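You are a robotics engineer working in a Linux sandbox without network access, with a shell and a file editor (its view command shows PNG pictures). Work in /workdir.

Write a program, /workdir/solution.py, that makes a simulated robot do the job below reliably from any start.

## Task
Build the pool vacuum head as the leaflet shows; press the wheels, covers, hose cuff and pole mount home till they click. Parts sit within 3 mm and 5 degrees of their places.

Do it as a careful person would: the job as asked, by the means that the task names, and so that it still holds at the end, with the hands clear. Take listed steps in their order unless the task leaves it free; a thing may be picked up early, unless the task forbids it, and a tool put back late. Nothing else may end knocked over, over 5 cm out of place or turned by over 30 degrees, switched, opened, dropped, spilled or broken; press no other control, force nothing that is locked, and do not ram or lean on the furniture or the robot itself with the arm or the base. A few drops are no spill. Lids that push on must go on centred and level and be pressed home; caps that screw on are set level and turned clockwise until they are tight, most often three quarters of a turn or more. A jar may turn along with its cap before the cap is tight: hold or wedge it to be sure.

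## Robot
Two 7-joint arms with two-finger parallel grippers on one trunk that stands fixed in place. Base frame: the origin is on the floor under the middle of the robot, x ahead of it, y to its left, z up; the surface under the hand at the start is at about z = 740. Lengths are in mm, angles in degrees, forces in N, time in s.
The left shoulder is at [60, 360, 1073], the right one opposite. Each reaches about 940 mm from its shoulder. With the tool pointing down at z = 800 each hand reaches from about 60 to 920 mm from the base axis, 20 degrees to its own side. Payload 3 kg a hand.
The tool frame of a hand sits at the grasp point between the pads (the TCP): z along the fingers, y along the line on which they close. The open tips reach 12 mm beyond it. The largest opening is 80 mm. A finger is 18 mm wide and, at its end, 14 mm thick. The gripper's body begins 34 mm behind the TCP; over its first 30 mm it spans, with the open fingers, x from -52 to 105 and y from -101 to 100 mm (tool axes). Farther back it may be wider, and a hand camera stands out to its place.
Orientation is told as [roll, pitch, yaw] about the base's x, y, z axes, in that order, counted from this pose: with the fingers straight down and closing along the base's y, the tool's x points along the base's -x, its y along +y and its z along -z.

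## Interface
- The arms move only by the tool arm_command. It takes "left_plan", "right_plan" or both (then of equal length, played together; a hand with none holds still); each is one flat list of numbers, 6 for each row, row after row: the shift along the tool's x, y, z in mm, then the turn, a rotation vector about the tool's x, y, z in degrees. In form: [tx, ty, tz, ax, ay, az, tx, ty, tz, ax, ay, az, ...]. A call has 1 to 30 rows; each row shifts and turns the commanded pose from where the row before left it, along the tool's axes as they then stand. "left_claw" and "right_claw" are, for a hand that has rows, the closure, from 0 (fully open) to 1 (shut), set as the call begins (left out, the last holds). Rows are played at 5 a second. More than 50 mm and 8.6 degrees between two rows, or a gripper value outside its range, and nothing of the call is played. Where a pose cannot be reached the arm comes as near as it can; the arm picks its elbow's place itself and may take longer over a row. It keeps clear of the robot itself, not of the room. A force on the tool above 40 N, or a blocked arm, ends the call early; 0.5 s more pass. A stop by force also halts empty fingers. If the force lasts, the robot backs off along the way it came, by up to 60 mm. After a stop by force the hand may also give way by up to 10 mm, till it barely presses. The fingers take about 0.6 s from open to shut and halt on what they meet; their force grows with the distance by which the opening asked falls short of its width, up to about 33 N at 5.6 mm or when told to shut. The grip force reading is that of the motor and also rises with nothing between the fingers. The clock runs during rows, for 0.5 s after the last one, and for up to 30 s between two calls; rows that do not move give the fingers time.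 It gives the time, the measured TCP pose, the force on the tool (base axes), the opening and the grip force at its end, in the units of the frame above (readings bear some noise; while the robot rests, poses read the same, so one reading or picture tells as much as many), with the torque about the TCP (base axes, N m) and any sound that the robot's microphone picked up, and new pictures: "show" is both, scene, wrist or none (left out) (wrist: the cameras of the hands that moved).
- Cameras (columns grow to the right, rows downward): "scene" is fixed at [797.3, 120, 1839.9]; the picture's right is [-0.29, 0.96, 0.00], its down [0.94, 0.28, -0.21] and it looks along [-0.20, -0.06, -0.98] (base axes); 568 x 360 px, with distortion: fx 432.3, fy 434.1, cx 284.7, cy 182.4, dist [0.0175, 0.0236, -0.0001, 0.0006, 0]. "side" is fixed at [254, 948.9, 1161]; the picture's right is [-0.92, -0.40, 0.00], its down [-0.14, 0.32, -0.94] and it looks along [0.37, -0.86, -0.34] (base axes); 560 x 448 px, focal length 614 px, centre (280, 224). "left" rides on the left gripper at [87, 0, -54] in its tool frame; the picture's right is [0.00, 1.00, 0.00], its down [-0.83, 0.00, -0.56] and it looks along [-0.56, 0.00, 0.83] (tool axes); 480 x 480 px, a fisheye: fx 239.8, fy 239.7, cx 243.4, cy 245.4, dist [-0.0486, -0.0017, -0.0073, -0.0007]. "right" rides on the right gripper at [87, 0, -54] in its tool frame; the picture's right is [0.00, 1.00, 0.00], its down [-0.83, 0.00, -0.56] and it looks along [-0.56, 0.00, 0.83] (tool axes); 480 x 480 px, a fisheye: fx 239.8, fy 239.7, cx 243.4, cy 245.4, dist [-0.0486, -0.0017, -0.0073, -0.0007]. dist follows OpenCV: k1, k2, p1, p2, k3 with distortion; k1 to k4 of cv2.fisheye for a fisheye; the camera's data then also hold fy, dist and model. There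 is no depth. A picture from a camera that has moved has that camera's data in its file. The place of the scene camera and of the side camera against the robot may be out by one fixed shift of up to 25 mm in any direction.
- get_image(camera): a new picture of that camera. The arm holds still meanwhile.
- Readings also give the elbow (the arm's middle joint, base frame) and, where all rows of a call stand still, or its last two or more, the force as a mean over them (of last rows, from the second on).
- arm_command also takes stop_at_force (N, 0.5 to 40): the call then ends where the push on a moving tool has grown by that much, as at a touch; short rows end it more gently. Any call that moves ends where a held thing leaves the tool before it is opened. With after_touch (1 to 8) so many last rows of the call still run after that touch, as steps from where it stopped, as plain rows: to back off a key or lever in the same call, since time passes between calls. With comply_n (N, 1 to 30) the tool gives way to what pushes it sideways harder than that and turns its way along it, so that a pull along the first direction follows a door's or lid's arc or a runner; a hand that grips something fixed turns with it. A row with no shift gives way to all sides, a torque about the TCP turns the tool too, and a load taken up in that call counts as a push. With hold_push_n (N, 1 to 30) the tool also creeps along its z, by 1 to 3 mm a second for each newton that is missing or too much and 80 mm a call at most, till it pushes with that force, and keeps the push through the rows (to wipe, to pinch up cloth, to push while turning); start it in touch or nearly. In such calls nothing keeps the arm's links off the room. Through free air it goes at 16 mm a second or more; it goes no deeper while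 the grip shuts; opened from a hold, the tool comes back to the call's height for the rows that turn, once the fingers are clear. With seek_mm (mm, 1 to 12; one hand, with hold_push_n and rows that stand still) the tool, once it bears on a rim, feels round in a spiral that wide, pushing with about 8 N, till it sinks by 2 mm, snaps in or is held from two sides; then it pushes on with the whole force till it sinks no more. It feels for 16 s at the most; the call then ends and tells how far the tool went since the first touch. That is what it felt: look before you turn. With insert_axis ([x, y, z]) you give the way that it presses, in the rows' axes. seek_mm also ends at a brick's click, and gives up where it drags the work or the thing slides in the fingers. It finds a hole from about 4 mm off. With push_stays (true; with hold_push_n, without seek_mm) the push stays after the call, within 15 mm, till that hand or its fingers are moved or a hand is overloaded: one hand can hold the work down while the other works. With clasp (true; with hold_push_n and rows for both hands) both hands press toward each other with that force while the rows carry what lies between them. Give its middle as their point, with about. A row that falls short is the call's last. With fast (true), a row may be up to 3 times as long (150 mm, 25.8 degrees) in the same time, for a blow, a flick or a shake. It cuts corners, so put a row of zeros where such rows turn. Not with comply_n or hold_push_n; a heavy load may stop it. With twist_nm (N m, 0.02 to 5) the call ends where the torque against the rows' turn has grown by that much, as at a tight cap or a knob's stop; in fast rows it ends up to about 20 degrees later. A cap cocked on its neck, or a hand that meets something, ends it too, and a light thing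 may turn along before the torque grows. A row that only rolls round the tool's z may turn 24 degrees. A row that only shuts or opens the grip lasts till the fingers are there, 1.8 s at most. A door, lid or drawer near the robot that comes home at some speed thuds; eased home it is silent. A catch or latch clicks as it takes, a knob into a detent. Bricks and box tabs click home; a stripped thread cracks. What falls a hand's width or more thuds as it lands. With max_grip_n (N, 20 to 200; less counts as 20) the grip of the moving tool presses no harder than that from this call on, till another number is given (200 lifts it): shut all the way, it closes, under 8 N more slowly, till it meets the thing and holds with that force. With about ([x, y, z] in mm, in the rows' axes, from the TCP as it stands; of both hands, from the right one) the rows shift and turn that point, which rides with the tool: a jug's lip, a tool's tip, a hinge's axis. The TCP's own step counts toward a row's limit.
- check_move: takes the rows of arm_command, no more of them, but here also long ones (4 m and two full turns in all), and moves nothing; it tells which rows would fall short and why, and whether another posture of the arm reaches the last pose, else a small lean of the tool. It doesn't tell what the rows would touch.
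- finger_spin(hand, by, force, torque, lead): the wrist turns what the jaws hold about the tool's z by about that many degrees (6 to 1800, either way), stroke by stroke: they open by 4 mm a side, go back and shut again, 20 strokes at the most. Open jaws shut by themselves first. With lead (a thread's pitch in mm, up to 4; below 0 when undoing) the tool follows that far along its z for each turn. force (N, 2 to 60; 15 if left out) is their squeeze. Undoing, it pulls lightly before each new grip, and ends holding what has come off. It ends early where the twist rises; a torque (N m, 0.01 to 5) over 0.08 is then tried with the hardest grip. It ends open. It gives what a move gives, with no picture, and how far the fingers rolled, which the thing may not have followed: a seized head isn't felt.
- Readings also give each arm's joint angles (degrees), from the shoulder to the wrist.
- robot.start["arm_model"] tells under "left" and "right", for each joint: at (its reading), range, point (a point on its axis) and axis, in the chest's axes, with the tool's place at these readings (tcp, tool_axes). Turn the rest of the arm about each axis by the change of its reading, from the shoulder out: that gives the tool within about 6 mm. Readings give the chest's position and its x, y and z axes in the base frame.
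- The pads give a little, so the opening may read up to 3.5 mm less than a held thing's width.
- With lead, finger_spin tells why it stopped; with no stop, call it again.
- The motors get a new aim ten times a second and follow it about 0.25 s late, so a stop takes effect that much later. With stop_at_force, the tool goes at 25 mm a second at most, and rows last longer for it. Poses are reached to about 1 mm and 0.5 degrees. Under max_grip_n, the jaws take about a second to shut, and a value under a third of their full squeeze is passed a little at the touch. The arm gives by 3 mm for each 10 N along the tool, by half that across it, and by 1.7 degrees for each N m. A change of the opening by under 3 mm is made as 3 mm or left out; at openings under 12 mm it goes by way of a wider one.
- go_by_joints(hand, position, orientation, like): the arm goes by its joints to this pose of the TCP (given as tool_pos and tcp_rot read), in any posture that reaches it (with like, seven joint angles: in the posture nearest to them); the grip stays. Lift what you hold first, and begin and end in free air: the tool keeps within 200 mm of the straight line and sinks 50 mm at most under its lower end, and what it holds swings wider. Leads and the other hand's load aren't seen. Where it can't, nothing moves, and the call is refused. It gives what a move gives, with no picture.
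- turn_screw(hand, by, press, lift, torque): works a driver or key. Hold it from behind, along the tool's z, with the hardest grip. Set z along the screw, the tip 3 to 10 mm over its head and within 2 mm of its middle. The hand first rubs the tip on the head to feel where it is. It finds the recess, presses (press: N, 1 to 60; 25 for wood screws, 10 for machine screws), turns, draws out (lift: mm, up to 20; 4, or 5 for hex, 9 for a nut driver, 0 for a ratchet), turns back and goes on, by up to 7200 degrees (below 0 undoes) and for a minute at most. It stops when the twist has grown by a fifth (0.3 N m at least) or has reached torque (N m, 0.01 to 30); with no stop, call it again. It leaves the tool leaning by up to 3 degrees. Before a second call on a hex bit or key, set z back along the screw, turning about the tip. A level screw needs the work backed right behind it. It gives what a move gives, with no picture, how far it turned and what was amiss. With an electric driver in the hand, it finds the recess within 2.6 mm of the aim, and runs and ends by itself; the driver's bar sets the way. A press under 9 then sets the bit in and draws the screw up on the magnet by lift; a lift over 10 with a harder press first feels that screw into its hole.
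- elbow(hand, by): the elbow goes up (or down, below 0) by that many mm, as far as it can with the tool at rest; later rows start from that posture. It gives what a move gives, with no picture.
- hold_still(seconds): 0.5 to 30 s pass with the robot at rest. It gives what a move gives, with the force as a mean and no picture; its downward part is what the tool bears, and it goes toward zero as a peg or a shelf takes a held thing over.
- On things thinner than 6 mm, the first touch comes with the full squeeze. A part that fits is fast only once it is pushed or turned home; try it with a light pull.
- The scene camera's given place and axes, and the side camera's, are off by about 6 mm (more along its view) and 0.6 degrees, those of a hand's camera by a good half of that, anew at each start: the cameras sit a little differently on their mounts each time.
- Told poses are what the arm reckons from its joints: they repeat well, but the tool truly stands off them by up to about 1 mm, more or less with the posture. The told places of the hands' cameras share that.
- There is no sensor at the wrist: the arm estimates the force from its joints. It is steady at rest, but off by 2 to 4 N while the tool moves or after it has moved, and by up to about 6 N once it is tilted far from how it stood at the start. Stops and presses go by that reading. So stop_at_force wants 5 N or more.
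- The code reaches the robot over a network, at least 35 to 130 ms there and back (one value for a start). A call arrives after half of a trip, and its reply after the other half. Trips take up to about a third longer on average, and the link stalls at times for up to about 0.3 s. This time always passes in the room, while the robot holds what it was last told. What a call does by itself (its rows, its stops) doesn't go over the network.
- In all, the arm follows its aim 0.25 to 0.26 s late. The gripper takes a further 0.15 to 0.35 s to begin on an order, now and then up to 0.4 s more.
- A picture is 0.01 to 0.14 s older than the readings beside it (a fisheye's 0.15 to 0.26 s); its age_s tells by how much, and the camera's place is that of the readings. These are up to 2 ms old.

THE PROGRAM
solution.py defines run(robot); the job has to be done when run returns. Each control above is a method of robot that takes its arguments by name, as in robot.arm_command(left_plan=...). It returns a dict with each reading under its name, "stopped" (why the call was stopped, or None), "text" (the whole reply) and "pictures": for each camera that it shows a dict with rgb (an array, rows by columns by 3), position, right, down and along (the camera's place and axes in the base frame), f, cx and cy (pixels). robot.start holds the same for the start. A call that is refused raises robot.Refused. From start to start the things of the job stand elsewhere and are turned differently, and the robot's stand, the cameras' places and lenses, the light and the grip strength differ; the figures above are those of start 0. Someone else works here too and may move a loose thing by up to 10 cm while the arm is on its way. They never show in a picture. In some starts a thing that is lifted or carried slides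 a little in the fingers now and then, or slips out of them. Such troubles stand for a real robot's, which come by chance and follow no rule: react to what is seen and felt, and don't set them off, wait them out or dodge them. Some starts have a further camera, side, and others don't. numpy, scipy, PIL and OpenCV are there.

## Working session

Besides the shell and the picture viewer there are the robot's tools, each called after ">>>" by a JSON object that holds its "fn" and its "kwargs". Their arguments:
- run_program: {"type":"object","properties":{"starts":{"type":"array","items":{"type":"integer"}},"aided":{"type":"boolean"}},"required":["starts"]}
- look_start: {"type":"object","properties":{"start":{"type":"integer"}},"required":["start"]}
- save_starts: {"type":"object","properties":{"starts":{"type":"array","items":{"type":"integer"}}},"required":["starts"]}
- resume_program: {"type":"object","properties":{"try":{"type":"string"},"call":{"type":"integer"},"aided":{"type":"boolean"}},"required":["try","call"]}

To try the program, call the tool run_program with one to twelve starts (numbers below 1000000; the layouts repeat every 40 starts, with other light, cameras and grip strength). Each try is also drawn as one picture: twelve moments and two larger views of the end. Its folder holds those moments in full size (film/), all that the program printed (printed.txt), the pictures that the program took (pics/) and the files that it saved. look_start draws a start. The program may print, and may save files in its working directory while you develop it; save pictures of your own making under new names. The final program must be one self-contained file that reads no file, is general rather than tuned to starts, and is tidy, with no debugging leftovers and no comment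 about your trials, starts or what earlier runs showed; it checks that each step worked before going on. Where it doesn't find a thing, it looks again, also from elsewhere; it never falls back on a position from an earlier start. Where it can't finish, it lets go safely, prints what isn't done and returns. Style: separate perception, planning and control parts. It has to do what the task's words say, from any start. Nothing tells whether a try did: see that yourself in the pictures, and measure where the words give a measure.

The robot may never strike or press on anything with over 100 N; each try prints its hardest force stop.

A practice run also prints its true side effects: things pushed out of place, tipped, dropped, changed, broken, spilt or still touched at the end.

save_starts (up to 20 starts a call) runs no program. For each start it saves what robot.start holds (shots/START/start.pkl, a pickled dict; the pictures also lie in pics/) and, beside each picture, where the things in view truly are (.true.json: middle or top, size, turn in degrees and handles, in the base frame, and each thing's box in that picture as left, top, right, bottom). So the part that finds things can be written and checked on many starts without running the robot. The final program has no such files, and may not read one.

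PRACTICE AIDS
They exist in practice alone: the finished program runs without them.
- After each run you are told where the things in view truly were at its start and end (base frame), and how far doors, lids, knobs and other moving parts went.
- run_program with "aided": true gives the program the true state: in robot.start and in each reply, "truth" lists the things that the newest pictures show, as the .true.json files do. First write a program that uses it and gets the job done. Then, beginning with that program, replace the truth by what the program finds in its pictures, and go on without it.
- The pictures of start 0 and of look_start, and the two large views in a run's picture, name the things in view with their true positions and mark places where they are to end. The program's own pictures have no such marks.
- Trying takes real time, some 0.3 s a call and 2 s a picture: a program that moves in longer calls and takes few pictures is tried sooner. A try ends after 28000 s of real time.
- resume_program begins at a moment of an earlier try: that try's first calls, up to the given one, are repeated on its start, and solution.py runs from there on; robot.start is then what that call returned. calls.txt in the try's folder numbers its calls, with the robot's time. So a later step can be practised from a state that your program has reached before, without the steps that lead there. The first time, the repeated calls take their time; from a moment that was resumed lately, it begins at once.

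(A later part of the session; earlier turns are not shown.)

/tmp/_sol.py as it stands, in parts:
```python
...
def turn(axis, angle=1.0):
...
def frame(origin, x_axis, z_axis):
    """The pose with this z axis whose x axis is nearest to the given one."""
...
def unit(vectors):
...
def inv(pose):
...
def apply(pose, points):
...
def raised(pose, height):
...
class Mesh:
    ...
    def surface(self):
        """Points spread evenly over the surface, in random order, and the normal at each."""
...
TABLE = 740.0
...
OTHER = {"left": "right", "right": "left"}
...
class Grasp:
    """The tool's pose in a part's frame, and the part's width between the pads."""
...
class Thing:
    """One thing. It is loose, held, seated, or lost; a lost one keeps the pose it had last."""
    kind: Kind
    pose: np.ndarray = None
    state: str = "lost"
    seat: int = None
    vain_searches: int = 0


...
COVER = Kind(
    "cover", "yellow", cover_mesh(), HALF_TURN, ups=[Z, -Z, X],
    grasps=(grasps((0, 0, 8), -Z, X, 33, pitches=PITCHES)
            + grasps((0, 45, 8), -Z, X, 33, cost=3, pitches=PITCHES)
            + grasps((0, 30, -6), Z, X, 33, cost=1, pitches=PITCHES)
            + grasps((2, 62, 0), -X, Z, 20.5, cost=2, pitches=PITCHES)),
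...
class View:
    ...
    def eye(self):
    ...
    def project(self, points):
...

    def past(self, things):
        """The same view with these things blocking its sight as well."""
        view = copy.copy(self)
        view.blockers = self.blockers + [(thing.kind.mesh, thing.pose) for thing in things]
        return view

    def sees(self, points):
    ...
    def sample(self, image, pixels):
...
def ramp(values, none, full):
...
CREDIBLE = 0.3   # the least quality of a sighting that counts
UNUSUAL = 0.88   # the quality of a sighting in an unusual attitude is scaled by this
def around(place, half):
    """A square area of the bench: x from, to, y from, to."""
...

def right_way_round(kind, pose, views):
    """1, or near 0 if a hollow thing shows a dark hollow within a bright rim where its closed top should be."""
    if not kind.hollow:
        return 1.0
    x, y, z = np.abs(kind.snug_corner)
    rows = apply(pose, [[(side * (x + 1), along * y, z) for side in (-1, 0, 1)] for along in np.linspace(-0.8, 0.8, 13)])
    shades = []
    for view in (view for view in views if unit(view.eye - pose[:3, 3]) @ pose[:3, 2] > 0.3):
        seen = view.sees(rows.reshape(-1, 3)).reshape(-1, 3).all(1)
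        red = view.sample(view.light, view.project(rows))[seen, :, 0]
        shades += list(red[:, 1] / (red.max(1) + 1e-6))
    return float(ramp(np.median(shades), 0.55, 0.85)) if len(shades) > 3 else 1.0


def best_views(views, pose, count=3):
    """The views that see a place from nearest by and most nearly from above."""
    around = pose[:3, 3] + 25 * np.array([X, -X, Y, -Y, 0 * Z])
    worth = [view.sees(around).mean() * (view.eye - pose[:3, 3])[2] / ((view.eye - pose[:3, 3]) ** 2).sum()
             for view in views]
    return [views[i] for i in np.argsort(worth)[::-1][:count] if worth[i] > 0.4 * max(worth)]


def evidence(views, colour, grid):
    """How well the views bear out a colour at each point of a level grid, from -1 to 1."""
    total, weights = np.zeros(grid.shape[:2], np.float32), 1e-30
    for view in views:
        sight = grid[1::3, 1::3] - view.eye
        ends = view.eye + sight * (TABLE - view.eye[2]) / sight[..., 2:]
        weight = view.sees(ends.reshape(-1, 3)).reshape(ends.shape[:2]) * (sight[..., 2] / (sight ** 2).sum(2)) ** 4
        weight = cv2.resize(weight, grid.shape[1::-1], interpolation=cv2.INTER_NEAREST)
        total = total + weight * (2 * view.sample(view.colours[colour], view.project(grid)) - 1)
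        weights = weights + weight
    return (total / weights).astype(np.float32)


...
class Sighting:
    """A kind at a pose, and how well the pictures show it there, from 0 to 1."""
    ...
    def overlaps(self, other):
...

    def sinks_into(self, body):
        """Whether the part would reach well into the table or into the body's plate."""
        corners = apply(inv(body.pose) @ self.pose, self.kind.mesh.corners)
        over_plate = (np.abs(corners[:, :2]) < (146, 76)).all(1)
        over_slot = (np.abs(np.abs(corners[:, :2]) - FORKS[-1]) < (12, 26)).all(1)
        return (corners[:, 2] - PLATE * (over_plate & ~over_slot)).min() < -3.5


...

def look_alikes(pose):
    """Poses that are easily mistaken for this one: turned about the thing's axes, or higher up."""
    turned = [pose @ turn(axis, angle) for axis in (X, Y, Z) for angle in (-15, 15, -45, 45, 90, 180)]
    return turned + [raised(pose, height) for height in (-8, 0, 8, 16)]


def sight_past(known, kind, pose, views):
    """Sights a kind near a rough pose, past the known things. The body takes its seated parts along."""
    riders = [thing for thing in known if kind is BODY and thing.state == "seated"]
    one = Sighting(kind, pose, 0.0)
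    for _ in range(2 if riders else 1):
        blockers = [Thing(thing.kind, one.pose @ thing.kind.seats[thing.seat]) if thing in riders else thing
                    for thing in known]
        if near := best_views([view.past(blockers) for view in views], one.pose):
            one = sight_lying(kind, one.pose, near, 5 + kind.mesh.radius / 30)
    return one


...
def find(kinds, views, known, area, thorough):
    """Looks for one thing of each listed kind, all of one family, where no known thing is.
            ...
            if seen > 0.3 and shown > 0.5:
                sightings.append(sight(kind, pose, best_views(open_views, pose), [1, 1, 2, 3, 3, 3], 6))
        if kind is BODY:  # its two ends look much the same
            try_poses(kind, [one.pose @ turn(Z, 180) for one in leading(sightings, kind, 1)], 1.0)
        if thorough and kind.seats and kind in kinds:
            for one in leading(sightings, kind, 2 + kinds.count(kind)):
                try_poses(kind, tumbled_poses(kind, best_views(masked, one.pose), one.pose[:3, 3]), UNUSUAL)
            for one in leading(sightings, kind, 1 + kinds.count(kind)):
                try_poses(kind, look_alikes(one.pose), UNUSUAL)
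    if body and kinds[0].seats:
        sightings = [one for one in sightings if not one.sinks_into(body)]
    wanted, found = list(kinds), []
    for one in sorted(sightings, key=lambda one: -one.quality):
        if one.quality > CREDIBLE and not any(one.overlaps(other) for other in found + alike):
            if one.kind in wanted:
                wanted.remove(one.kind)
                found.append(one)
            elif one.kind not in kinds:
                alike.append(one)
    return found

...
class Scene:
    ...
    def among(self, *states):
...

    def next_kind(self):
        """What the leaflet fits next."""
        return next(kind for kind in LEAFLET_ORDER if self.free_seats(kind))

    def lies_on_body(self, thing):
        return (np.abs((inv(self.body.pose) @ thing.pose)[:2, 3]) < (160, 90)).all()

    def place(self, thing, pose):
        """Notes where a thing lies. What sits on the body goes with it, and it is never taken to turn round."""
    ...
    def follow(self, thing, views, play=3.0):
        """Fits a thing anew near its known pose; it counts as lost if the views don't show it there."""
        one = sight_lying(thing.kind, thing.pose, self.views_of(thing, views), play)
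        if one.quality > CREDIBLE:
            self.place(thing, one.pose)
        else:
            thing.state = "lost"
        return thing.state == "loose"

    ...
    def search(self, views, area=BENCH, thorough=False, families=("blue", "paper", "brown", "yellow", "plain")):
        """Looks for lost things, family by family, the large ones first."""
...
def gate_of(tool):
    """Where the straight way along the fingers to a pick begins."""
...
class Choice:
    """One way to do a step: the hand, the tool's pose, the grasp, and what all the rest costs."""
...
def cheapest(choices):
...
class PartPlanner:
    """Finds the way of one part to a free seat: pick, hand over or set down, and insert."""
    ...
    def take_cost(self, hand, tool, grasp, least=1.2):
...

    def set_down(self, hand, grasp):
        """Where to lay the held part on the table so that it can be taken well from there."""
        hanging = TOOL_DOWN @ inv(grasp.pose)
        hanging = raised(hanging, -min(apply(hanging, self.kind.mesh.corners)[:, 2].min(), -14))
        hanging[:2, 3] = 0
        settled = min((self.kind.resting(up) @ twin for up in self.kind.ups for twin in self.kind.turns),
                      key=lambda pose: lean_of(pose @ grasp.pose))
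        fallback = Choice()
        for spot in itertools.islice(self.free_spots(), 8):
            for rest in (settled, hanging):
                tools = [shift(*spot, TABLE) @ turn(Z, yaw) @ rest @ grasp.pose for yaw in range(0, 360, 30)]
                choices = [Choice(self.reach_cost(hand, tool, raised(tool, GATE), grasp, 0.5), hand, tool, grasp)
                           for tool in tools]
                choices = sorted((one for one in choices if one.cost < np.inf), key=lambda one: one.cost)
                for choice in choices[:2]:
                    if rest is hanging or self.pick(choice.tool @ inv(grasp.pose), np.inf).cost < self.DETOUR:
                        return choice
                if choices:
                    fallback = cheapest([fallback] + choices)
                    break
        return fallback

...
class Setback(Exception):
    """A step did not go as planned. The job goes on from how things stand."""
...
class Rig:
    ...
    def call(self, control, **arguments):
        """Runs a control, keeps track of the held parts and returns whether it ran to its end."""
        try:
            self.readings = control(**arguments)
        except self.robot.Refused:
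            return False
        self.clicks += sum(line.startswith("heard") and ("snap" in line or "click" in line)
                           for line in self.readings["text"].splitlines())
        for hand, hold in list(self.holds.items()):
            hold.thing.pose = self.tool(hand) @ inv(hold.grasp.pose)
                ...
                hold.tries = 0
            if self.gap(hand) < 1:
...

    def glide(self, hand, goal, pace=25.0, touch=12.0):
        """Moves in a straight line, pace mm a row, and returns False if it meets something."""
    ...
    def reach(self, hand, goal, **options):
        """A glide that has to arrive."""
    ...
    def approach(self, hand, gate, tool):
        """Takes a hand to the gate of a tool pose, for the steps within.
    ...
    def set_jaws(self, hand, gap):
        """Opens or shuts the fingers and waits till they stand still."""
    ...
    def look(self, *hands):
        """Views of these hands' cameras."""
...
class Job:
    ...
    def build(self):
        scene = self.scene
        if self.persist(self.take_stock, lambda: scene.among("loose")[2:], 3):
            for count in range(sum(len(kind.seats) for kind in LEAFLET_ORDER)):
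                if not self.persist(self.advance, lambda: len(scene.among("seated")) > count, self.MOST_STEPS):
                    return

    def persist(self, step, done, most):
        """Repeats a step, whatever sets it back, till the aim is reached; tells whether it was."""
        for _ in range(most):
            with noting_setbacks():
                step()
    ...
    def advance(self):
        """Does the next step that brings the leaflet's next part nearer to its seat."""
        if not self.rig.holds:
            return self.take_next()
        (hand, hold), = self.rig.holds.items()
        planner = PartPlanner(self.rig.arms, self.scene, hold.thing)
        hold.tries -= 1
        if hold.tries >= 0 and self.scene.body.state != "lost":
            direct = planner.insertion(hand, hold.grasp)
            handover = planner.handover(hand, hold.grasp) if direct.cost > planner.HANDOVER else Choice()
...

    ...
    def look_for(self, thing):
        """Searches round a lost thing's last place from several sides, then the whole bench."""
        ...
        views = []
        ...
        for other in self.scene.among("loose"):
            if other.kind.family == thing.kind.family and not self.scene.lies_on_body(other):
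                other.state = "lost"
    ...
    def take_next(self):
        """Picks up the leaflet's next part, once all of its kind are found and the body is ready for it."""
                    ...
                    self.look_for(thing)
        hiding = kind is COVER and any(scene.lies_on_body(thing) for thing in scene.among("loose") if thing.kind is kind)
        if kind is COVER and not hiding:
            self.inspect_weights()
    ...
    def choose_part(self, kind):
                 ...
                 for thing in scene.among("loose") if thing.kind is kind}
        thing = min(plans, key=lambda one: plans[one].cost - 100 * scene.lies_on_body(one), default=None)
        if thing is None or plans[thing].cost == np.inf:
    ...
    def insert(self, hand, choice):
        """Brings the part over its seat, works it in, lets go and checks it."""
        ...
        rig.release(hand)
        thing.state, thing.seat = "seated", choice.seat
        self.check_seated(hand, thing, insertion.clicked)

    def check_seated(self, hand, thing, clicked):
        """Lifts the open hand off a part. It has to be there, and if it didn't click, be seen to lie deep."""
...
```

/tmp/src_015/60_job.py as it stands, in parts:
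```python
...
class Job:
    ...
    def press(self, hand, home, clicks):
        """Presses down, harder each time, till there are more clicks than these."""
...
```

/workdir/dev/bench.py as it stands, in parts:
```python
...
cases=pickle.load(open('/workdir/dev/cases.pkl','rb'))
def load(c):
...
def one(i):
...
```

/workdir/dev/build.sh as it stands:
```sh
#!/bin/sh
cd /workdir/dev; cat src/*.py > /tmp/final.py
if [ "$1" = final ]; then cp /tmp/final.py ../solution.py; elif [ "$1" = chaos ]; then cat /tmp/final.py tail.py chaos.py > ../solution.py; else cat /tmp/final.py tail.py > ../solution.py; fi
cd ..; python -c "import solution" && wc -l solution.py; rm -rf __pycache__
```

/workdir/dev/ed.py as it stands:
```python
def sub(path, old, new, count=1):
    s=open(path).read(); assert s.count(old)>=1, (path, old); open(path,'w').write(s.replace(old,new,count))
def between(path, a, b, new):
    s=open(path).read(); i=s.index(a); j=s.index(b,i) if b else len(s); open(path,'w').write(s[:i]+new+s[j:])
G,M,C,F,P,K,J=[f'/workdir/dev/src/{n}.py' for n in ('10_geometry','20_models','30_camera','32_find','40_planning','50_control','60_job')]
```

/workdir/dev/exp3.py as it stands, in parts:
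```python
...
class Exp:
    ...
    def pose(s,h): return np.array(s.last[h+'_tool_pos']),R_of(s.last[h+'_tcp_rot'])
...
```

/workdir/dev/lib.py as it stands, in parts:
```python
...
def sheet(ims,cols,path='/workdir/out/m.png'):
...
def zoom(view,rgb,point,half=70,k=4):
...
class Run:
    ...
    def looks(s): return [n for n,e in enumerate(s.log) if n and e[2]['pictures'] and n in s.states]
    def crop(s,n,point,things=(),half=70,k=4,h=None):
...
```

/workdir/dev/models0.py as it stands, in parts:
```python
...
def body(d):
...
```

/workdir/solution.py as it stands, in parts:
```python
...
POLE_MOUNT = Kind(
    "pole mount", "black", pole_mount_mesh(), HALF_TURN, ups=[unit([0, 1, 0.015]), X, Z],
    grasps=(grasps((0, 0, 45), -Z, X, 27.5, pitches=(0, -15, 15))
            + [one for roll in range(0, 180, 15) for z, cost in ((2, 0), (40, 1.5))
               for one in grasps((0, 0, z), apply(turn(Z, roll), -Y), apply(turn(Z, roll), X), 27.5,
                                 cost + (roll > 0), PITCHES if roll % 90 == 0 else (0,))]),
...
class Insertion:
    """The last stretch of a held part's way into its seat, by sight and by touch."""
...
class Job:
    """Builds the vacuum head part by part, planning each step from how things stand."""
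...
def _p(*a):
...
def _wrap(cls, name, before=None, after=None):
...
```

View /workdir/out/m.png

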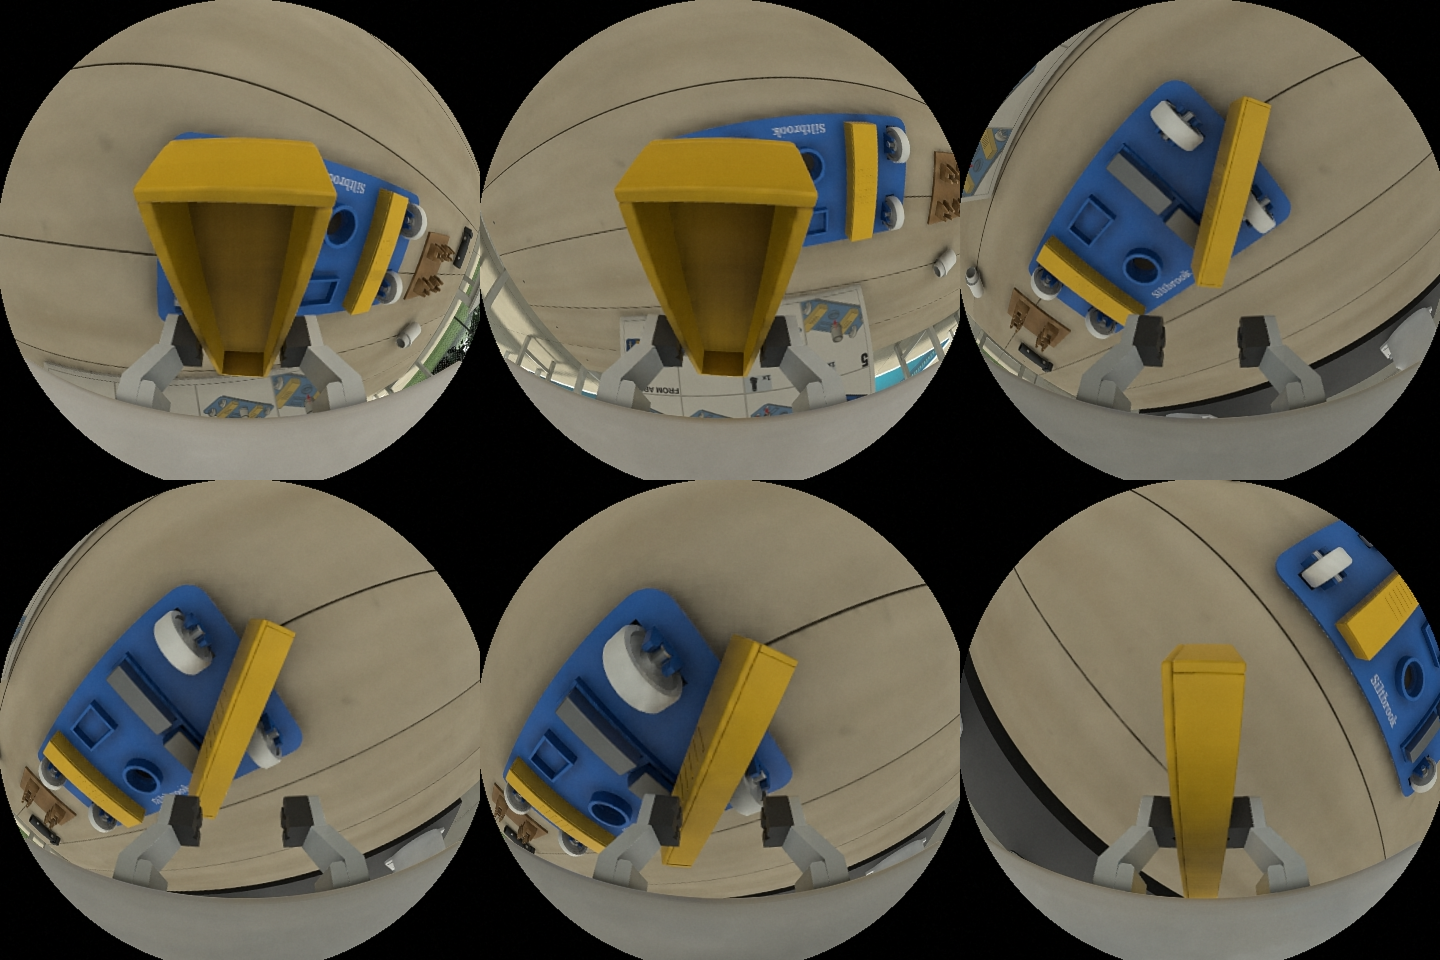

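```bash
cd /workdir/dev; cat > /tmp/e.py <<'E'
exec(open('/workdir/dev/ed.py').read())
between(F,'def right_way_round','def best_views','''def right_way_round(kind, pose, views):
    """1, or much less if a hollow thing shows the dark of its hollow where its top or a side wall should be."""
    if not kind.hollow:
        return 1.0
    half, worst = kind.mesh.corners.max(0), 1.0
    for normal, across in [(Z, X)] + [(side * X, Z) for side in (1, -1) if side * pose[2, 0] > 0.5]:
        rows = apply(pose, [[half * (normal + along * Y) + share * (half - 1.5) * across
                             for share in np.linspace(-1, 1, 5)] for along in np.linspace(-0.8, 0.8, 13)])
        shades = []
        for view in (view for view in views if unit(view.eye - pose[:3, 3]) @ pose[:3, :3] @ normal > 0.3):
            seen = view.sees(rows.reshape(-1, 3)).reshape(13, 5).all(1)
            red = view.sample(view.light, view.project(rows))[seen, :, 0]
            shades += list(red[:, 1:-1].min(1) / (red.max(1) + 1e-6))
        if len(shades) > 3:
            worst = min(worst, np.median(shades))
    return 0.2 + 0.8 * float(ramp(worst, 0.55, 0.8))


''')
sub(M,'''    seat: int = None
    vain_searches''','''    seat: int = None
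    sprung: bool = False   # it is seated, but its catch may have let go
    vain_searches''')
sub(F,'''    def next_kind(self):''','''    def sprung(self):
        return [thing for thing in self.among("seated") if thing.sprung]

    def note_pop(self, place):
        """A catch was heard to let go: it may be that of any fitted part near this place."""
        for thing in self.among("seated"):
            distance = np.linalg.norm(apply(thing.pose, thing.kind.mesh.surface[0]) - place, axis=1).min()
            thing.sprung |= thing.kind.clicks and distance < 70

    def next_kind(self):''')
sub(F,'''    def lies_on_body(self, thing):
        return (np.abs((inv(self.body.pose) @ thing.pose)[:2, 3]) < (160, 90)).all()
''','''    def strays(self):
        """The loose parts that lie on the body."""
        return [thing for thing in self.among("loose") if thing.kind.seats
                and (np.abs((inv(self.body.pose) @ thing.pose)[:2, 3]) < (160, 90)).all()]
''')
sub(K,'''        self.clicks += sum(line.startswith("heard") and ("snap" in line or "click" in line)
                           for line in self.readings["text"].splitlines())
''','''        sounds = "".join(line for line in self.readings["text"].splitlines() if line.startswith("heard"))
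        self.clicks += "snap" in sounds or "click" in sounds
        for hand in OTHER if "pop" in sounds else ():
            self.scene.note_pop(self.tool(hand)[:3, 3])
''')
sub(P,'''    def set_down(self, hand, grasp):''','''    def press(self):
        """The best pose of a hand with its fingertips, a little apart, just over the top of the seated part."""
        top = np.r_[self.thing.pose[:2, 3], apply(self.thing.pose, self.kind.mesh.corners)[:, 2].max() + 18]
        grasp = Grasp(np.eye(4), 0.0)
        tools = [frame(top, side * self.scene.body.pose[:3, 0], -Z) for side in (1, -1)]
        return cheapest(Choice(self.take_cost(hand, tool, grasp), hand, tool, grasp)
                        for hand in self.arms for tool in tools)

    def set_down(self, hand, grasp):''')
sub(J,'''                if not self.persist(self.advance, lambda: len(scene.among("seated")) > count, self.MOST_STEPS):
                    return
''','''                if not self.persist(self.advance, lambda: len(scene.among("seated")) > count and not scene.sprung(),
                                    self.MOST_STEPS):
                    return
''')
sub(J,'''        if not self.rig.holds:
            return self.take_next()
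        (hand, hold), = self.rig.holds.items()
        planner = PartPlanner(self.rig.arms, self.scene, hold.thing)
        hold.tries -= 1
        if hold.tries >= 0 and self.scene.body.state != "lost":
''','''        scene = self.scene
        if not self.rig.holds:
            if scene.body.state == "lost":
                self.look_for(scene.body)
            return self.press_again(scene.sprung()[0]) if scene.sprung() and not scene.strays() else self.take_next()
        (hand, hold), = self.rig.holds.items()
        planner = PartPlanner(self.rig.arms, scene, hold.thing)
        hold.tries -= 1
        if hold.tries >= 0 and scene.body.state != "lost" and not scene.sprung():
''')
sub(J,'''        scene = self.scene
        if scene.body.state == "lost":
            self.look_for(scene.body)
        kind = scene.next_kind()
''','''        scene = self.scene
        kind = scene.next_kind()
''')
sub(J,'''        hiding = kind is COVER and any(scene.lies_on_body(thing) for thing in scene.among("loose") if thing.kind is kind)
''','''        hiding = kind is COVER and any(thing.kind is COVER for thing in scene.strays())
''')
sub(J,'''not self.scene.lies_on_body(other):''','''other not in self.scene.strays():''')
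sub(J,'''100 * scene.lies_on_body(one), default''','''100 * (one in scene.strays()), default''')
sub(J,'''        thing.state, thing.seat = "seated", choice.seat
''','''        thing.state, thing.seat, thing.sprung = "seated", choice.seat, False
''')
sub(J,'''    def check_seated(self''','''    def press_again(self, thing):
        """Presses a fitted part home once more with the fingertips."""
        rig, scene = self.rig, self.scene
        choice = PartPlanner(rig.arms, scene, thing).press()
        if choice.cost == np.inf:
            thing.sprung = False
            raise Setback(f"a {thing.kind.name} may have sprung, and can't be pressed")
        hand, planned = choice.hand, scene.body.pose
        with rig.approach(hand, gate_of(choice.tool), choice.tool):
            rig.set_jaws(hand, choice.grasp.gap)
            if not scene.follow(scene.body, rig.look(hand), 4.0):
                raise Setback("the body is no longer where it was")
            tool = scene.body.pose @ inv(planned) @ choice.tool
            rig.reach(hand, tool, touch=7)
            rig.glide(hand, raised(tool, -28), pace=1.0, touch=28)
        thing.sprung = False
        self.check_seated(hand, thing, True)

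    def check_seated(self''')
E
python /tmp/e.py; grep -n "lies_on_body" src/*; cat > /tmp/a.py <<'E'
exec(open('/workdir/dev/lib.py').read())
import re
# replay every thorough cover search of the chaos runs
for f in sorted(os.listdir('/workdir/runs')):
    if f[:3] not in ('021',): continue
    R=Run(f); L=R.looks()
    for l in open(f'/workdir/runs/{f}/trace.txt'):
        m=re.search(r'#(\d+) +find cover 1 thorough (.*)',l)
        if not m: continue
        n=int(m.group(1)); ns=[k for k in L if n-4<=k<=n][-2:]
        tr=R.log[ns[-1]][2].get('truth'); tr=tr['things'] if isinstance(tr,dict) else tr
        sc=R.scene(n); t=[t for t in sc.things if t.kind is COVER and t.state!='seated']
        t=min(t,key=lambda t:np.linalg.norm(t.pose[:2,3]-R.view(ns[-1]).eye[:2])); t.state='lost'
        if not tr: continue
        c=[q for q in tr if q['name']=='weight cover']
        if not c: continue
        out=find([COVER],[R.view(k) for k in ns],sc.among('loose','seated'),around(t.pose[:3,3],200),True)
        for o in out:
            q=min(c,key=lambda q:np.linalg.norm(o.pose[:3,3]-q['centre']))
            print(f,n,'true tilt',q.get('tilt'),'new tilt',round(np.degrees(np.arccos(o.pose[2,2]))),'err',(o.pose[:3,3]-q['centre']).round(),f'q{o.quality:.2f}','| old',m.group(2).split('up')[-1][:32],flush=True)
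        if not out: print(f,n,'NONE',m.group(2))
E
time python /tmp/a.py
```

```text
021_start113 277 true tilt 8 new tilt 6 err [ 0. -1. -0.] q0.76 | old  -0.1 -0.0 1.0 q0.76 err 0 -1 -0
021_start113 296 true tilt 0 new tilt 1 err [ 0.  1. -1.] q0.82 | old  -0.0 0.0 1.0 q0.82 err 0 1 -1 t
021_start113 317 true tilt 168 new tilt 158 err [-1.  1.  1.] q0.60 | old  0.8 -0.0 -0.7 q0.54 err -1 -1 3
021_start113 356 true tilt 168 new tilt 167 err [-0. -1. -0.] q0.65 | old  0.2 0.0 -1.0 q0.52 err 11 2 -0 
021_start113 366 true tilt 168 new tilt 167 err [-0. -0. -0.] q0.61 | old  -0.2 0.0 -1.0 q0.61 err -0 -0 -
021_start113 492 true tilt 136 new tilt 136 err [-0. -1. -1.] q0.72 | old  0.7 0.0 -0.7 q0.72 err -0 -1 -1
021_start113 528 true tilt 90 new tilt 90 err [ 2. -2.  0.] q0.36 | old  -0.0 -0.0 1.0 q0.44 err -2 1 -7
021_start114 299 true tilt 33 new tilt 5 err [ 0.  1. -6.] q0.40 | old  0.3 -0.0 1.0 q0.50 err -0 -0 -3
021_start114 318 true tilt 0 new tilt 1 err [-1.  0. -0.] q0.90 | old  0.0 -0.0 1.0 q0.90 err -1 0 -0 
021_start114 337 true tilt 165 new tilt 166 err [-0.  1. -2.] q0.55 | old  0.7 -0.2 -0.6 q0.62 err 0 3 5 t
021_start114 356 true tilt 15 new tilt 17 err [ 1.  0. -0.] q0.74 | old  0.3 0.1 1.0 q0.74 err 1 0 -0 ti
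021_start114 376 true tilt 0 new tilt 1 err [ 1. -1. -1.] q0.91 | old  0.0 -0.0 1.0 q0.91 err 1 -1 -1 
021_start114 429 true tilt 180 new tilt 179 err [ 1.  0. -0.] q0.71 | old  -0.0 -0.0 -1.0 q0.71 err 1 0 -0
021_start114 463 true tilt 4 new tilt 4 err [1. 1. 0.] q0.70 | old  0.0 0.1 1.0 q0.70 err 0 1 0 til
021_start114 483 true tilt 0 new tilt 1 err [-0.  0. -1.] q0.79 | old  -0.0 -0.0 1.0 q0.78 err 0 0 -1 
021_start39 286 true tilt 4 new tilt 4 err [-1.  0.  1.] q0.74 | old  0.0 0.1 1.0 q0.74 err -1 0 1 ti
021_start39 306 true tilt 0 new tilt 0 err [-0. -0.  1.] q0.89 | old  -0.0 0.0 1.0 q0.89 err -0 -0 1 
021_start39 326 true tilt 164 new tilt 163 err [-0.  0. -1.] q0.64 | old  -1.0 -0.1 -0.2 q0.55 err -1 5 -
021_start39 360 true tilt 161 new tilt 161 err [-0. -0. -0.] q0.70 | old  0.3 -0.0 -0.9 q0.70 err -0 -0 -
021_start39 379 true tilt 180 new tilt 180 err [-1.  0. -1.] q0.66 | old  0.0 -0.0 -1.0 q0.66 err -1 0 -1
021_start39 399 true tilt 8 new tilt 9 err [ 0. -1.  0.] q0.59 | old  0.0 -0.1 1.0 q0.59 err 0 -1 0 t
021_start39 418 true tilt 0 new tilt 7 err [-1.  0.  0.] q0.68 | old  0.1 0.0 1.0 q0.68 err -1 0 0 ti
021_start39 494 true tilt 144 new tilt 144 err [-0.  0. -2.] q0.70 | old  1.0 -0.0 0.0 q0.51 err -0 -5 -2
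021_start39 531 true tilt 0 new tilt 14 err [ 3. -7. 19.] q0.47 | old  1.0 -0.0 -0.1 q0.50 err 2 -2 -4
021_start39 568 true tilt 147 new tilt 147 err [-1. -0. -0.] q0.68 | old  0.7 0.0 0.7 q0.63 err -1 -0 -4 
021_start39 604 true tilt 90 new tilt 90 err [ 0. -0. -0.] q0.75 | old  1.0 0.0 0.0 q0.75 err 0 -0 -0 t
021_start39 649 true tilt 180 new tilt 180 err [ 0. -0.  0.] q0.73 | old  -0.0 0.0 -1.0 q0.73 err 0 -0 0 
021_start5 343 true tilt 24 new tilt 25 err [ 1. -0.  0.] q0.78 | old  0.4 -0.0 0.9 q0.78 err 1 -0 0 t
021_start5 365 true tilt 90 new tilt 90 err [-0. -0.  1.] q0.72 | old  -1.0 -0.0 -0.0 q0.72 err -0 -0 
021_start5 402 true tilt 169 new tilt 168 err [-0.  0.  0.] q0.63 | old  -0.2 -0.0 -1.0 q0.63 err -0 0 0
021_start5 422 true tilt 180 new tilt 179 err [ 0.  1. -1.] q0.75 | old  -0.0 0.0 -1.0 q0.75 err 0 1 -1 
021_start5 515 true tilt 11 new tilt 11 err [-1.  1. -0.] q0.63 | old  -0.2 -0.1 1.0 q0.63 err -1 1 -0
021_start5 535 true tilt 0 new tilt 0 err [-0. -1. -1.] q0.93 | old  0.0 0.0 1.0 q0.93 err -0 -1 -1 
021_start5 555 true tilt 11 new tilt 9 err [ 0. -0. -0.] q0.64 | old  -0.1 -0.1 1.0 q0.64 err 0 -0 -0
021_start5 575 true tilt 0 new tilt 1 err [ 0. -0. -1.] q0.87 | old  -0.0 -0.0 1.0 q0.87 err 0 -0 -1
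021_start7 285 true tilt 177 new tilt 176 err [-1. -1. -0.] q0.57 | old  -0.0 0.1 -1.0 q0.57 err -1 -1 -
021_start7 417 true tilt 19 new tilt 20 err [0. 1. 1.] q0.73 | old  -0.3 -0.1 0.9 q0.73 err 0 1 1 t
021_start7 436 true tilt 0 new tilt 0 err [-0.  0. -0.] q0.81 | old  0.0 0.0 1.0 q0.81 err -0 0 -0 t
021_start7 498 true tilt 31 new tilt 4 err [ 1.  1. -8.] q0.53 | old  -0.1 -0.0 1.0 q0.52 err 1 1 -8 
021_start7 517 true tilt 12 new tilt 13 err [ 0. -1.  0.] q0.68 | old  -0.2 -0.0 1.0 q0.66 err -0 -1 0
021_start7 537 true tilt 0 new tilt 0 err [ 0.  0. -0.] q0.77 | old  0.0 -0.0 1.0 q0.77 err 0 0 -0 t
real	3m56.089s
user	7m19.723s
sys	0m2.450s
```

```bash
cd /workdir/dev; cat > /tmp/a.py <<'E'
exec(open('/workdir/dev/lib.py').read())
ims=[]
for f,n in (('021_start39',531),('021_start114',299),('021_start7',498),('021_start113',528)):
    R=Run(f); L=R.looks(); ns=[k for k in L if n-4<=k<=n][-2:]
    tr=R.log[ns[-1]][2].get('truth'); tr=tr['things'] if isinstance(tr,dict) else tr
    sc=R.scene(n); t=[t for t in sc.things if t.kind is COVER and t.state!='seated']
    t=min(t,key=lambda t:np.linalg.norm(t.pose[:2,3]-R.view(ns[-1]).eye[:2])); t.state='lost'
    print([(q['centre'],q['yaw'],q.get('tilt')) for q in tr if q['name']=='weight cover'],t.pose[:3,3],ns)
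    out=find([COVER],[R.view(k) for k in ns],sc.among('loose','seated'),around(t.pose[:3,3],200),True)
    o=out[0]; print(o.pose[:3,3])
    for k in ns: ims.append(R.crop(k,o.pose[:3,3],[(COVER.mesh,o.pose)],half=110,k=2))
sheet(ims[0::2]+ims[1::2],4)
E
python /tmp/a.py
```

```text
[([618.0, -124.0, 772.0], 91.0, 145), ([619.0, 34.0, 763.0], -89.0, 0)] [ 620.12035559 -125.64340905  768.23137909] [529, 531]
[621.67629847  26.77219553 781.50282929]
[([663.0, -266.0, 750.0], -96.0, 0), ([644.0, -90.0, 770.0], -104.0, 33)] [643.81165577 -90.4193242  766.94357435] [297, 299]
[644.20990953 -89.07913491 764.16623156]
[([611.0, -16.0, 770.0], -87.0, 31), ([593.0, 92.0, 763.0], 93.0, 0)] [612.24810447 -15.42261709 762.12404658] [496, 498]
[612.17810434 -15.3949591  762.2285202 ]
[([483.0, 4.0, 756.0], 59.0, 90), ([648.0, 233.0, 763.0], -77.0, 0)] [481.30135252   5.03404053 749.17445898] [526, 528]
[485.32710661   2.02960632 756.17359132]
```

View /workdir/out/m.png

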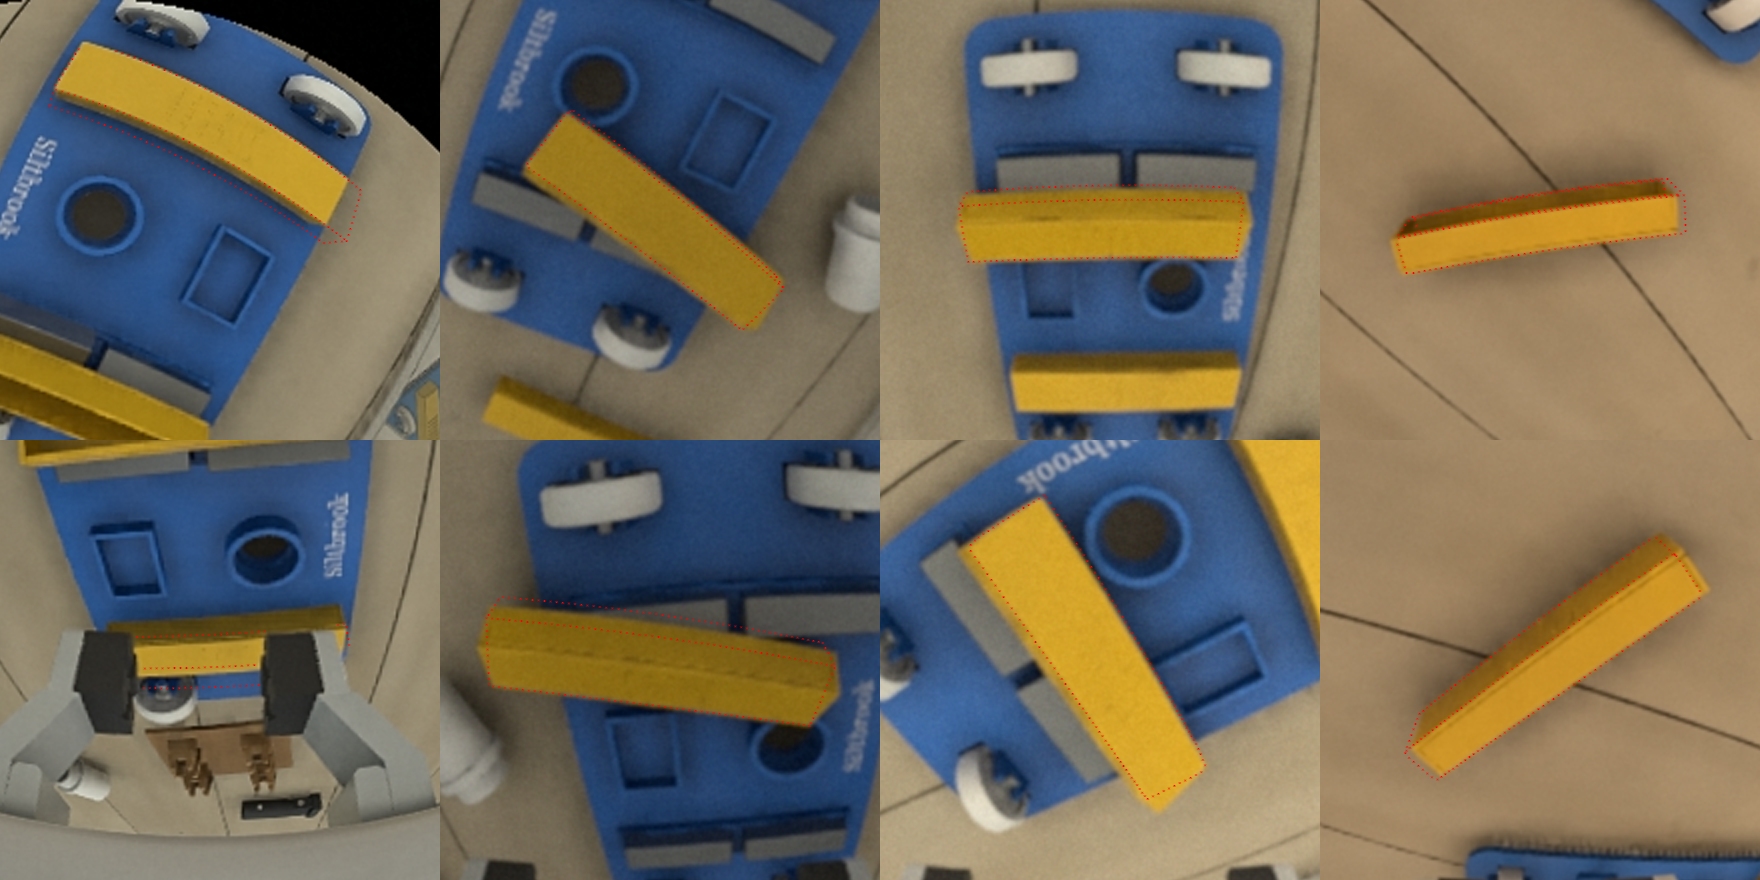

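```bash
cd /workdir/dev; cat > /tmp/e.py <<'E'
exec(open('/workdir/dev/ed.py').read())
sub(C,'''    def past(self, things):''','''    def ground(self, points):
        """Where the lines of sight through these points meet the table."""
        sight = points - self.eye
        return self.eye + sight * (TABLE - self.eye[2]) / sight[..., 2:]

    def past(self, things):''')
sub(F,'''        sight = grid[1::3, 1::3] - view.eye
        ends = view.eye + sight * (TABLE - view.eye[2]) / sight[..., 2:]
''','''        sight, ends = grid[1::3, 1::3] - view.eye, view.ground(grid[1::3, 1::3])
''')
sub(F,'''    def sinks_into(self, body):''','''    def stands_out(self, views):
        """Whether a view shows some of its colour where the view's blockers don't account for it."""
        points = apply(self.pose, self.kind.mesh.surface[0][:200])
        return any(view.sees(view.ground(points)) @ view.sample(view.colours[self.kind.colour], view.project(points))
                   > 0.2 * len(points) for view in views)

    def sinks_into(self, body):''')
between(F,'def look_alikes','def sight_past','''def look_alikes(kind, pose):
    """Poses that are easily mistaken for this one: turned about the thing's axes, rolled, or higher up."""
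    length = np.eye(3)[np.ptp(kind.mesh.corners, axis=0).argmax()]
    turned = [pose @ turn(axis, angle) for axis in (X, Y, Z) for angle in (-15, 15, -45, 45, 90, 180)]
    rolled = [raised(pose @ turn(length, angle), height) for angle in range(0, 360, 30) for height in (0, 7)]
    return turned + rolled * (not kind.is_round) + [raised(pose, height) for height in (-8, 0, 8, 16)]


''')
sub(F,'look_alikes(one.pose), UNUSUAL','look_alikes(kind, one.pose), UNUSUAL')
sub(F,'''        sightings = [one for one in sightings if not one.sinks_into(body)]
''','''        sightings = [one for one in sightings
                     if one.quality > CREDIBLE and one.stands_out(masked) and not one.sinks_into(body)]
''')
sub(F,'''        if one.quality > CREDIBLE:
            self.place(thing, one.pose)
''','''        twins = [other for other in self.among("seated") if other.kind is thing.kind]
        if one.quality > CREDIBLE and not any(one.overlaps(twin) for twin in twins):
            self.place(thing, one.pose)
''')
E
python /tmp/e.py; grep -n "scene.follow\|self.follow" src/*; cat > /tmp/a.py <<'E'
exec(open('/workdir/dev/lib.py').read())
for f,n in (('021_start39',531),('021_start114',299),('021_start7',498),('021_start113',528),('021_start113',317)):
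    R=Run(f); L=R.looks(); ns=[k for k in L if n-4<=k<=n][-2:]
    tr=R.log[ns[-1]][2].get('truth'); tr=tr['things'] if isinstance(tr,dict) else tr
    sc=R.scene(n); t=[t for t in sc.things if t.kind is COVER and t.state!='seated']
    t=min(t,key=lambda t:np.linalg.norm(t.pose[:2,3]-R.view(ns[-1]).eye[:2])); t.state='lost'
    print([(q['centre'],q['yaw'],q.get('tilt')) for q in tr if q['name']=='weight cover'],ns)
    t0=time.process_time(); out=find([COVER],[R.view(k) for k in ns],sc.among('loose','seated'),around(t.pose[:3,3],200),True)
    for o in out: print('   ',o.pose[:3,3].round(),round(np.degrees(np.arccos(o.pose[2,2]))),o.quality,time.process_time()-t0)
E
python /tmp/a.py; cat bench.py | head -60
```

```text
src/32_find.py:448:                followed.append(self.follow(thing, [view], 4.0))
src/50_control.py:208:        stayed = self.scene.follow(self.scene.body, [view], 4.0)
src/60_job.py:147:            if not scene.follow(scene.body, views):
src/60_job.py:195:                if not (scene.follow(thing, views[-1:]) and scene.follow(thing, views, 2.0)):
src/60_job.py:276:            if not scene.follow(scene.body, rig.look(hand), 4.0):
src/60_job.py:290:        scene.follow(scene.body, views[-1:], 4.0)
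[([618.0, -124.0, 772.0], 91.0, 145), ([619.0, 34.0, 763.0], -89.0, 0)] [529, 531]
    [ 617. -131.  778.] 176 0.316541212931437 12.16353077
[([663.0, -266.0, 750.0], -96.0, 0), ([644.0, -90.0, 770.0], -104.0, 33)] [297, 299]
    [644. -89. 770.] 34 0.7658023458394785 11.164206385999998
[([611.0, -16.0, 770.0], -87.0, 31), ([593.0, 92.0, 763.0], 93.0, 0)] [496, 498]
    [611. -17. 771.] 32 0.6459958127603658 18.379959191
[([483.0, 4.0, 756.0], 59.0, 90), ([648.0, 233.0, 763.0], -77.0, 0)] [526, 528]
    [485.  10. 756.] 115 0.39414689564516386 13.462276751000005
[([619.0, 183.0, 766.0], 103.0, 168), ([481.0, 1.0, 750.0], 150.0, 0)] [315, 317]
    [618. 184. 767.] 158 0.6203119092005559 12.476689175000004
from lib import *
cases=pickle.load(open('/workdir/dev/cases.pkl','rb'))
def load(c):
    sc=Scene()
    for t,(k,st,P,seat) in zip(sc.things,c['things']): t.state,t.pose,t.seat=st,P,seat
    vs=[]
    for r in c['replies']:
        r=dict(r); r['pictures']={h:dict(p,rgb=cv2.imdecode(p['rgb'],1)) for h,p in r['pictures'].items()}
        h=next(iter(r['pictures'])); o=OTHER[h]
        v=View(r['pictures'][h],c['mounts'][h],[(own_hand_mesh(r[h+'_finger_gap']),tool_of(r,h)),(boxes_mesh(hand_boxes(r[o+'_finger_gap'])),tool_of(r,o))]); v.rgb=r['pictures'][h]['rgb']; vs.append(v)
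    return sc,vs
def one(i):
    c=cases[i]; sc,vs=load(c); K=KIND[c['kind']]; t0=time.process_time()
    f=find([K],vs,sc.among('loose','seated','held'),np.clip(around(c['place'],200),np.repeat(BENCH[::2],2),np.repeat(BENCH[1::2],2)),True); t=c['truth']
    if not f: return i,K.name,None,t.get('tilt'),0,0,time.process_time()-t0,t['centre'][2]
    P=f[0].pose; tilt=angle_between(P[:3,2],Z)
    return i,K.name,np.linalg.norm(P[:3,3]-t['centre']),t.get('tilt'),tilt,f[0].quality,time.process_time()-t0,t['centre'][2]
if __name__=='__main__':
    from multiprocessing import Pool
    ids=[int(a) for a in sys.argv[1:]] or range(len(cases))
    with Pool(2) as p: res=p.map(one,ids,1)
    for k in KIND:
        rs=[r for r in res if r[1]==k]
        if rs: print(k,len(rs),'ok',sum(r[2] is not None and r[2]<3.5 for r in rs),'q ok',np.round(np.percentile([r[5] for r in rs if r[2] is not None and r[2]<3.5] or [0],[0,25,50]),2),'time %.0f'%np.mean([r[6] for r in rs]))
    for i,k,e,tt,t,q,s,z in res:
        if e is None or e>=3.5: print('  ',i,k,'none' if e is None else f'err {e:.0f} q{q:.2f} tilt {t:.0f}','true tilt',tt,'z',z)
```

```bash
cd /workdir/dev; time OMP_NUM_THREADS=1 OPENBLAS_NUM_THREADS=1 timeout 570 python bench.py
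```

```text
wheel 19 ok 16 q ok [0.6  0.67 0.69] time 6
weight 24 ok 21 q ok [0.54 0.64 0.7 ] time 5
cover 12 ok 10 q ok [0.61 0.71 0.73] time 6
hose cuff 4 ok 4 q ok [0.54 0.61 0.7 ] time 7
pole mount 4 ok 4 q ok [0.52 0.54 0.65] time 8
   6 cover err 4 q0.74 tilt 77 true tilt 77 z 766.0
   12 weight err 4 q0.52 tilt 90 true tilt 89 z 769.0
   21 wheel none true tilt 70 z 755.0
   29 wheel none true tilt 107 z 755.0
   31 wheel err 14 q0.33 tilt 58 true tilt 107 z 755.0
   32 weight err 4 q0.69 tilt 83 true tilt 20 z 764.0
   40 weight err 5 q0.54 tilt 108 true tilt 90 z 762.0
   41 cover err 9 q0.63 tilt 75 true tilt 33 z 770.0
real	3m5.204s
user	6m2.134s
sys	0m2.875s
```

```bash
cd /workdir/dev; cat > /tmp/a.py <<'E'
sys_path=__import__('sys').path.insert(0,'/workdir/dev')
import bench, lib
from lib import *
ims=[]
for i in (21,29,31,41):
    c=bench.cases[i]; sc,vs=bench.load(c)
    for v in vs[:2]:
        im,sl=zoom(v,v.rgb,c['truth']['centre'],90,2); ims.append(im[sl])
lib.Sighting.stands_out=lambda s,v: True
for i in (21,29,31): print(bench.one(i))
sheet(ims[0::2]+ims[1::2],4)
E
python /tmp/a.py
```

```text
(21, 'wheel', None, 70, 0, 0, 11.311349342, 755.0)
(29, 'wheel', None, 107, 0, 0, 6.457464757999999, 755.0)
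(31, 'wheel', np.float64(14.498212675739234), 107, np.float64(57.55177770169457), np.float64(0.3263157288784512), 10.958117925, 755.0)
```

View /workdir/out/m.png

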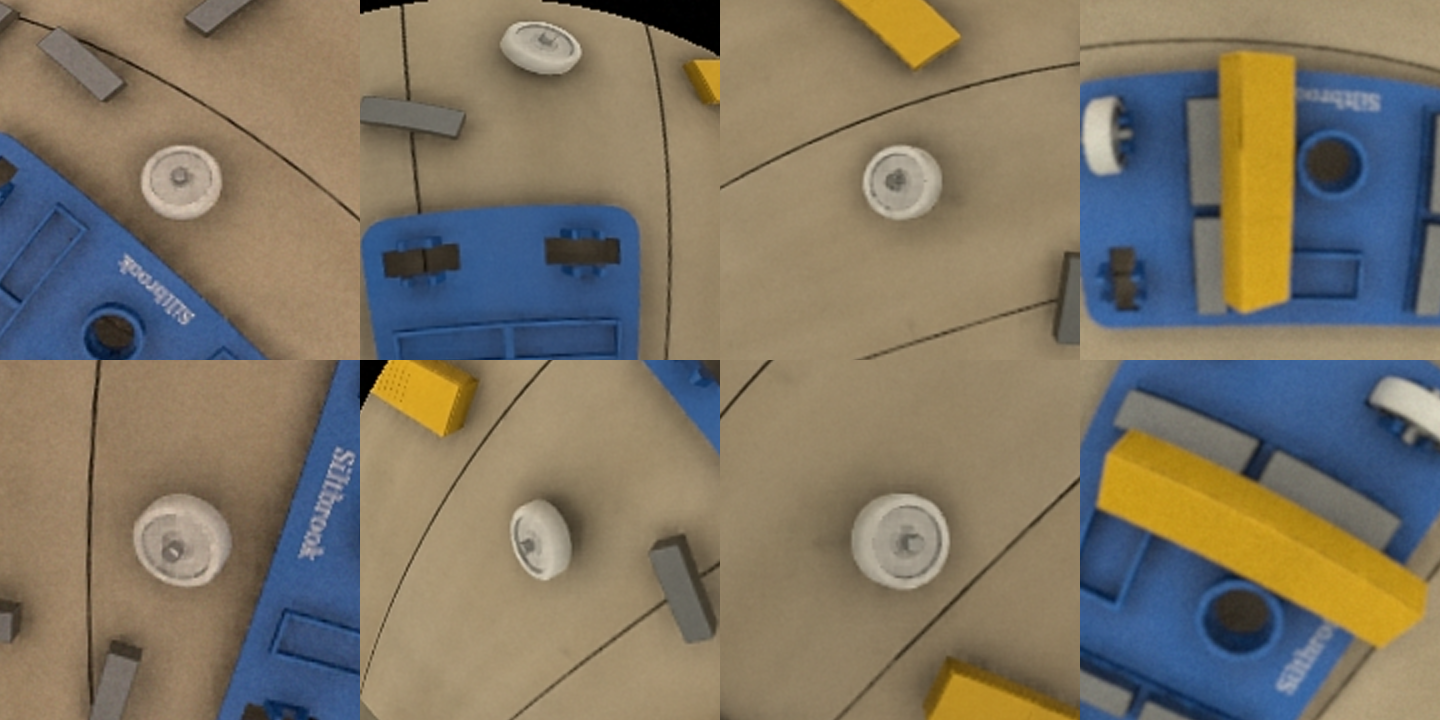

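```bash
cd /workdir/dev; cat > poptest.py <<'E'

_press = Insertion.press_home
_skipped = []
def _lazy(s):
    if s.kind.clicks and s.height < 0.6 * s.kind.rims[-1] and not s.clicked:
        _skipped.append(s.hold.thing); return True
    return _press(s)
Insertion.press_home = _lazy
_chk = Job.check_seated
def _chk2(s, hand, thing, clicked):
    _chk(s, hand, thing, True)
    if thing in _skipped:
        _skipped.remove(thing); thing.sprung = True; _p('UNPRESSED', thing.kind.name)
        if thing.kind is POLE_MOUNT:
            for t in s.scene.among('seated'): t.sprung = t.kind.clicks
Job.check_seated = _chk2
_wrap(Job, 'press_again', lambda s, t: _p('PRESS', t.kind.name))
E
./build.sh; cat poptest.py >> ../solution.py
```

```text
2188 solution.py
```

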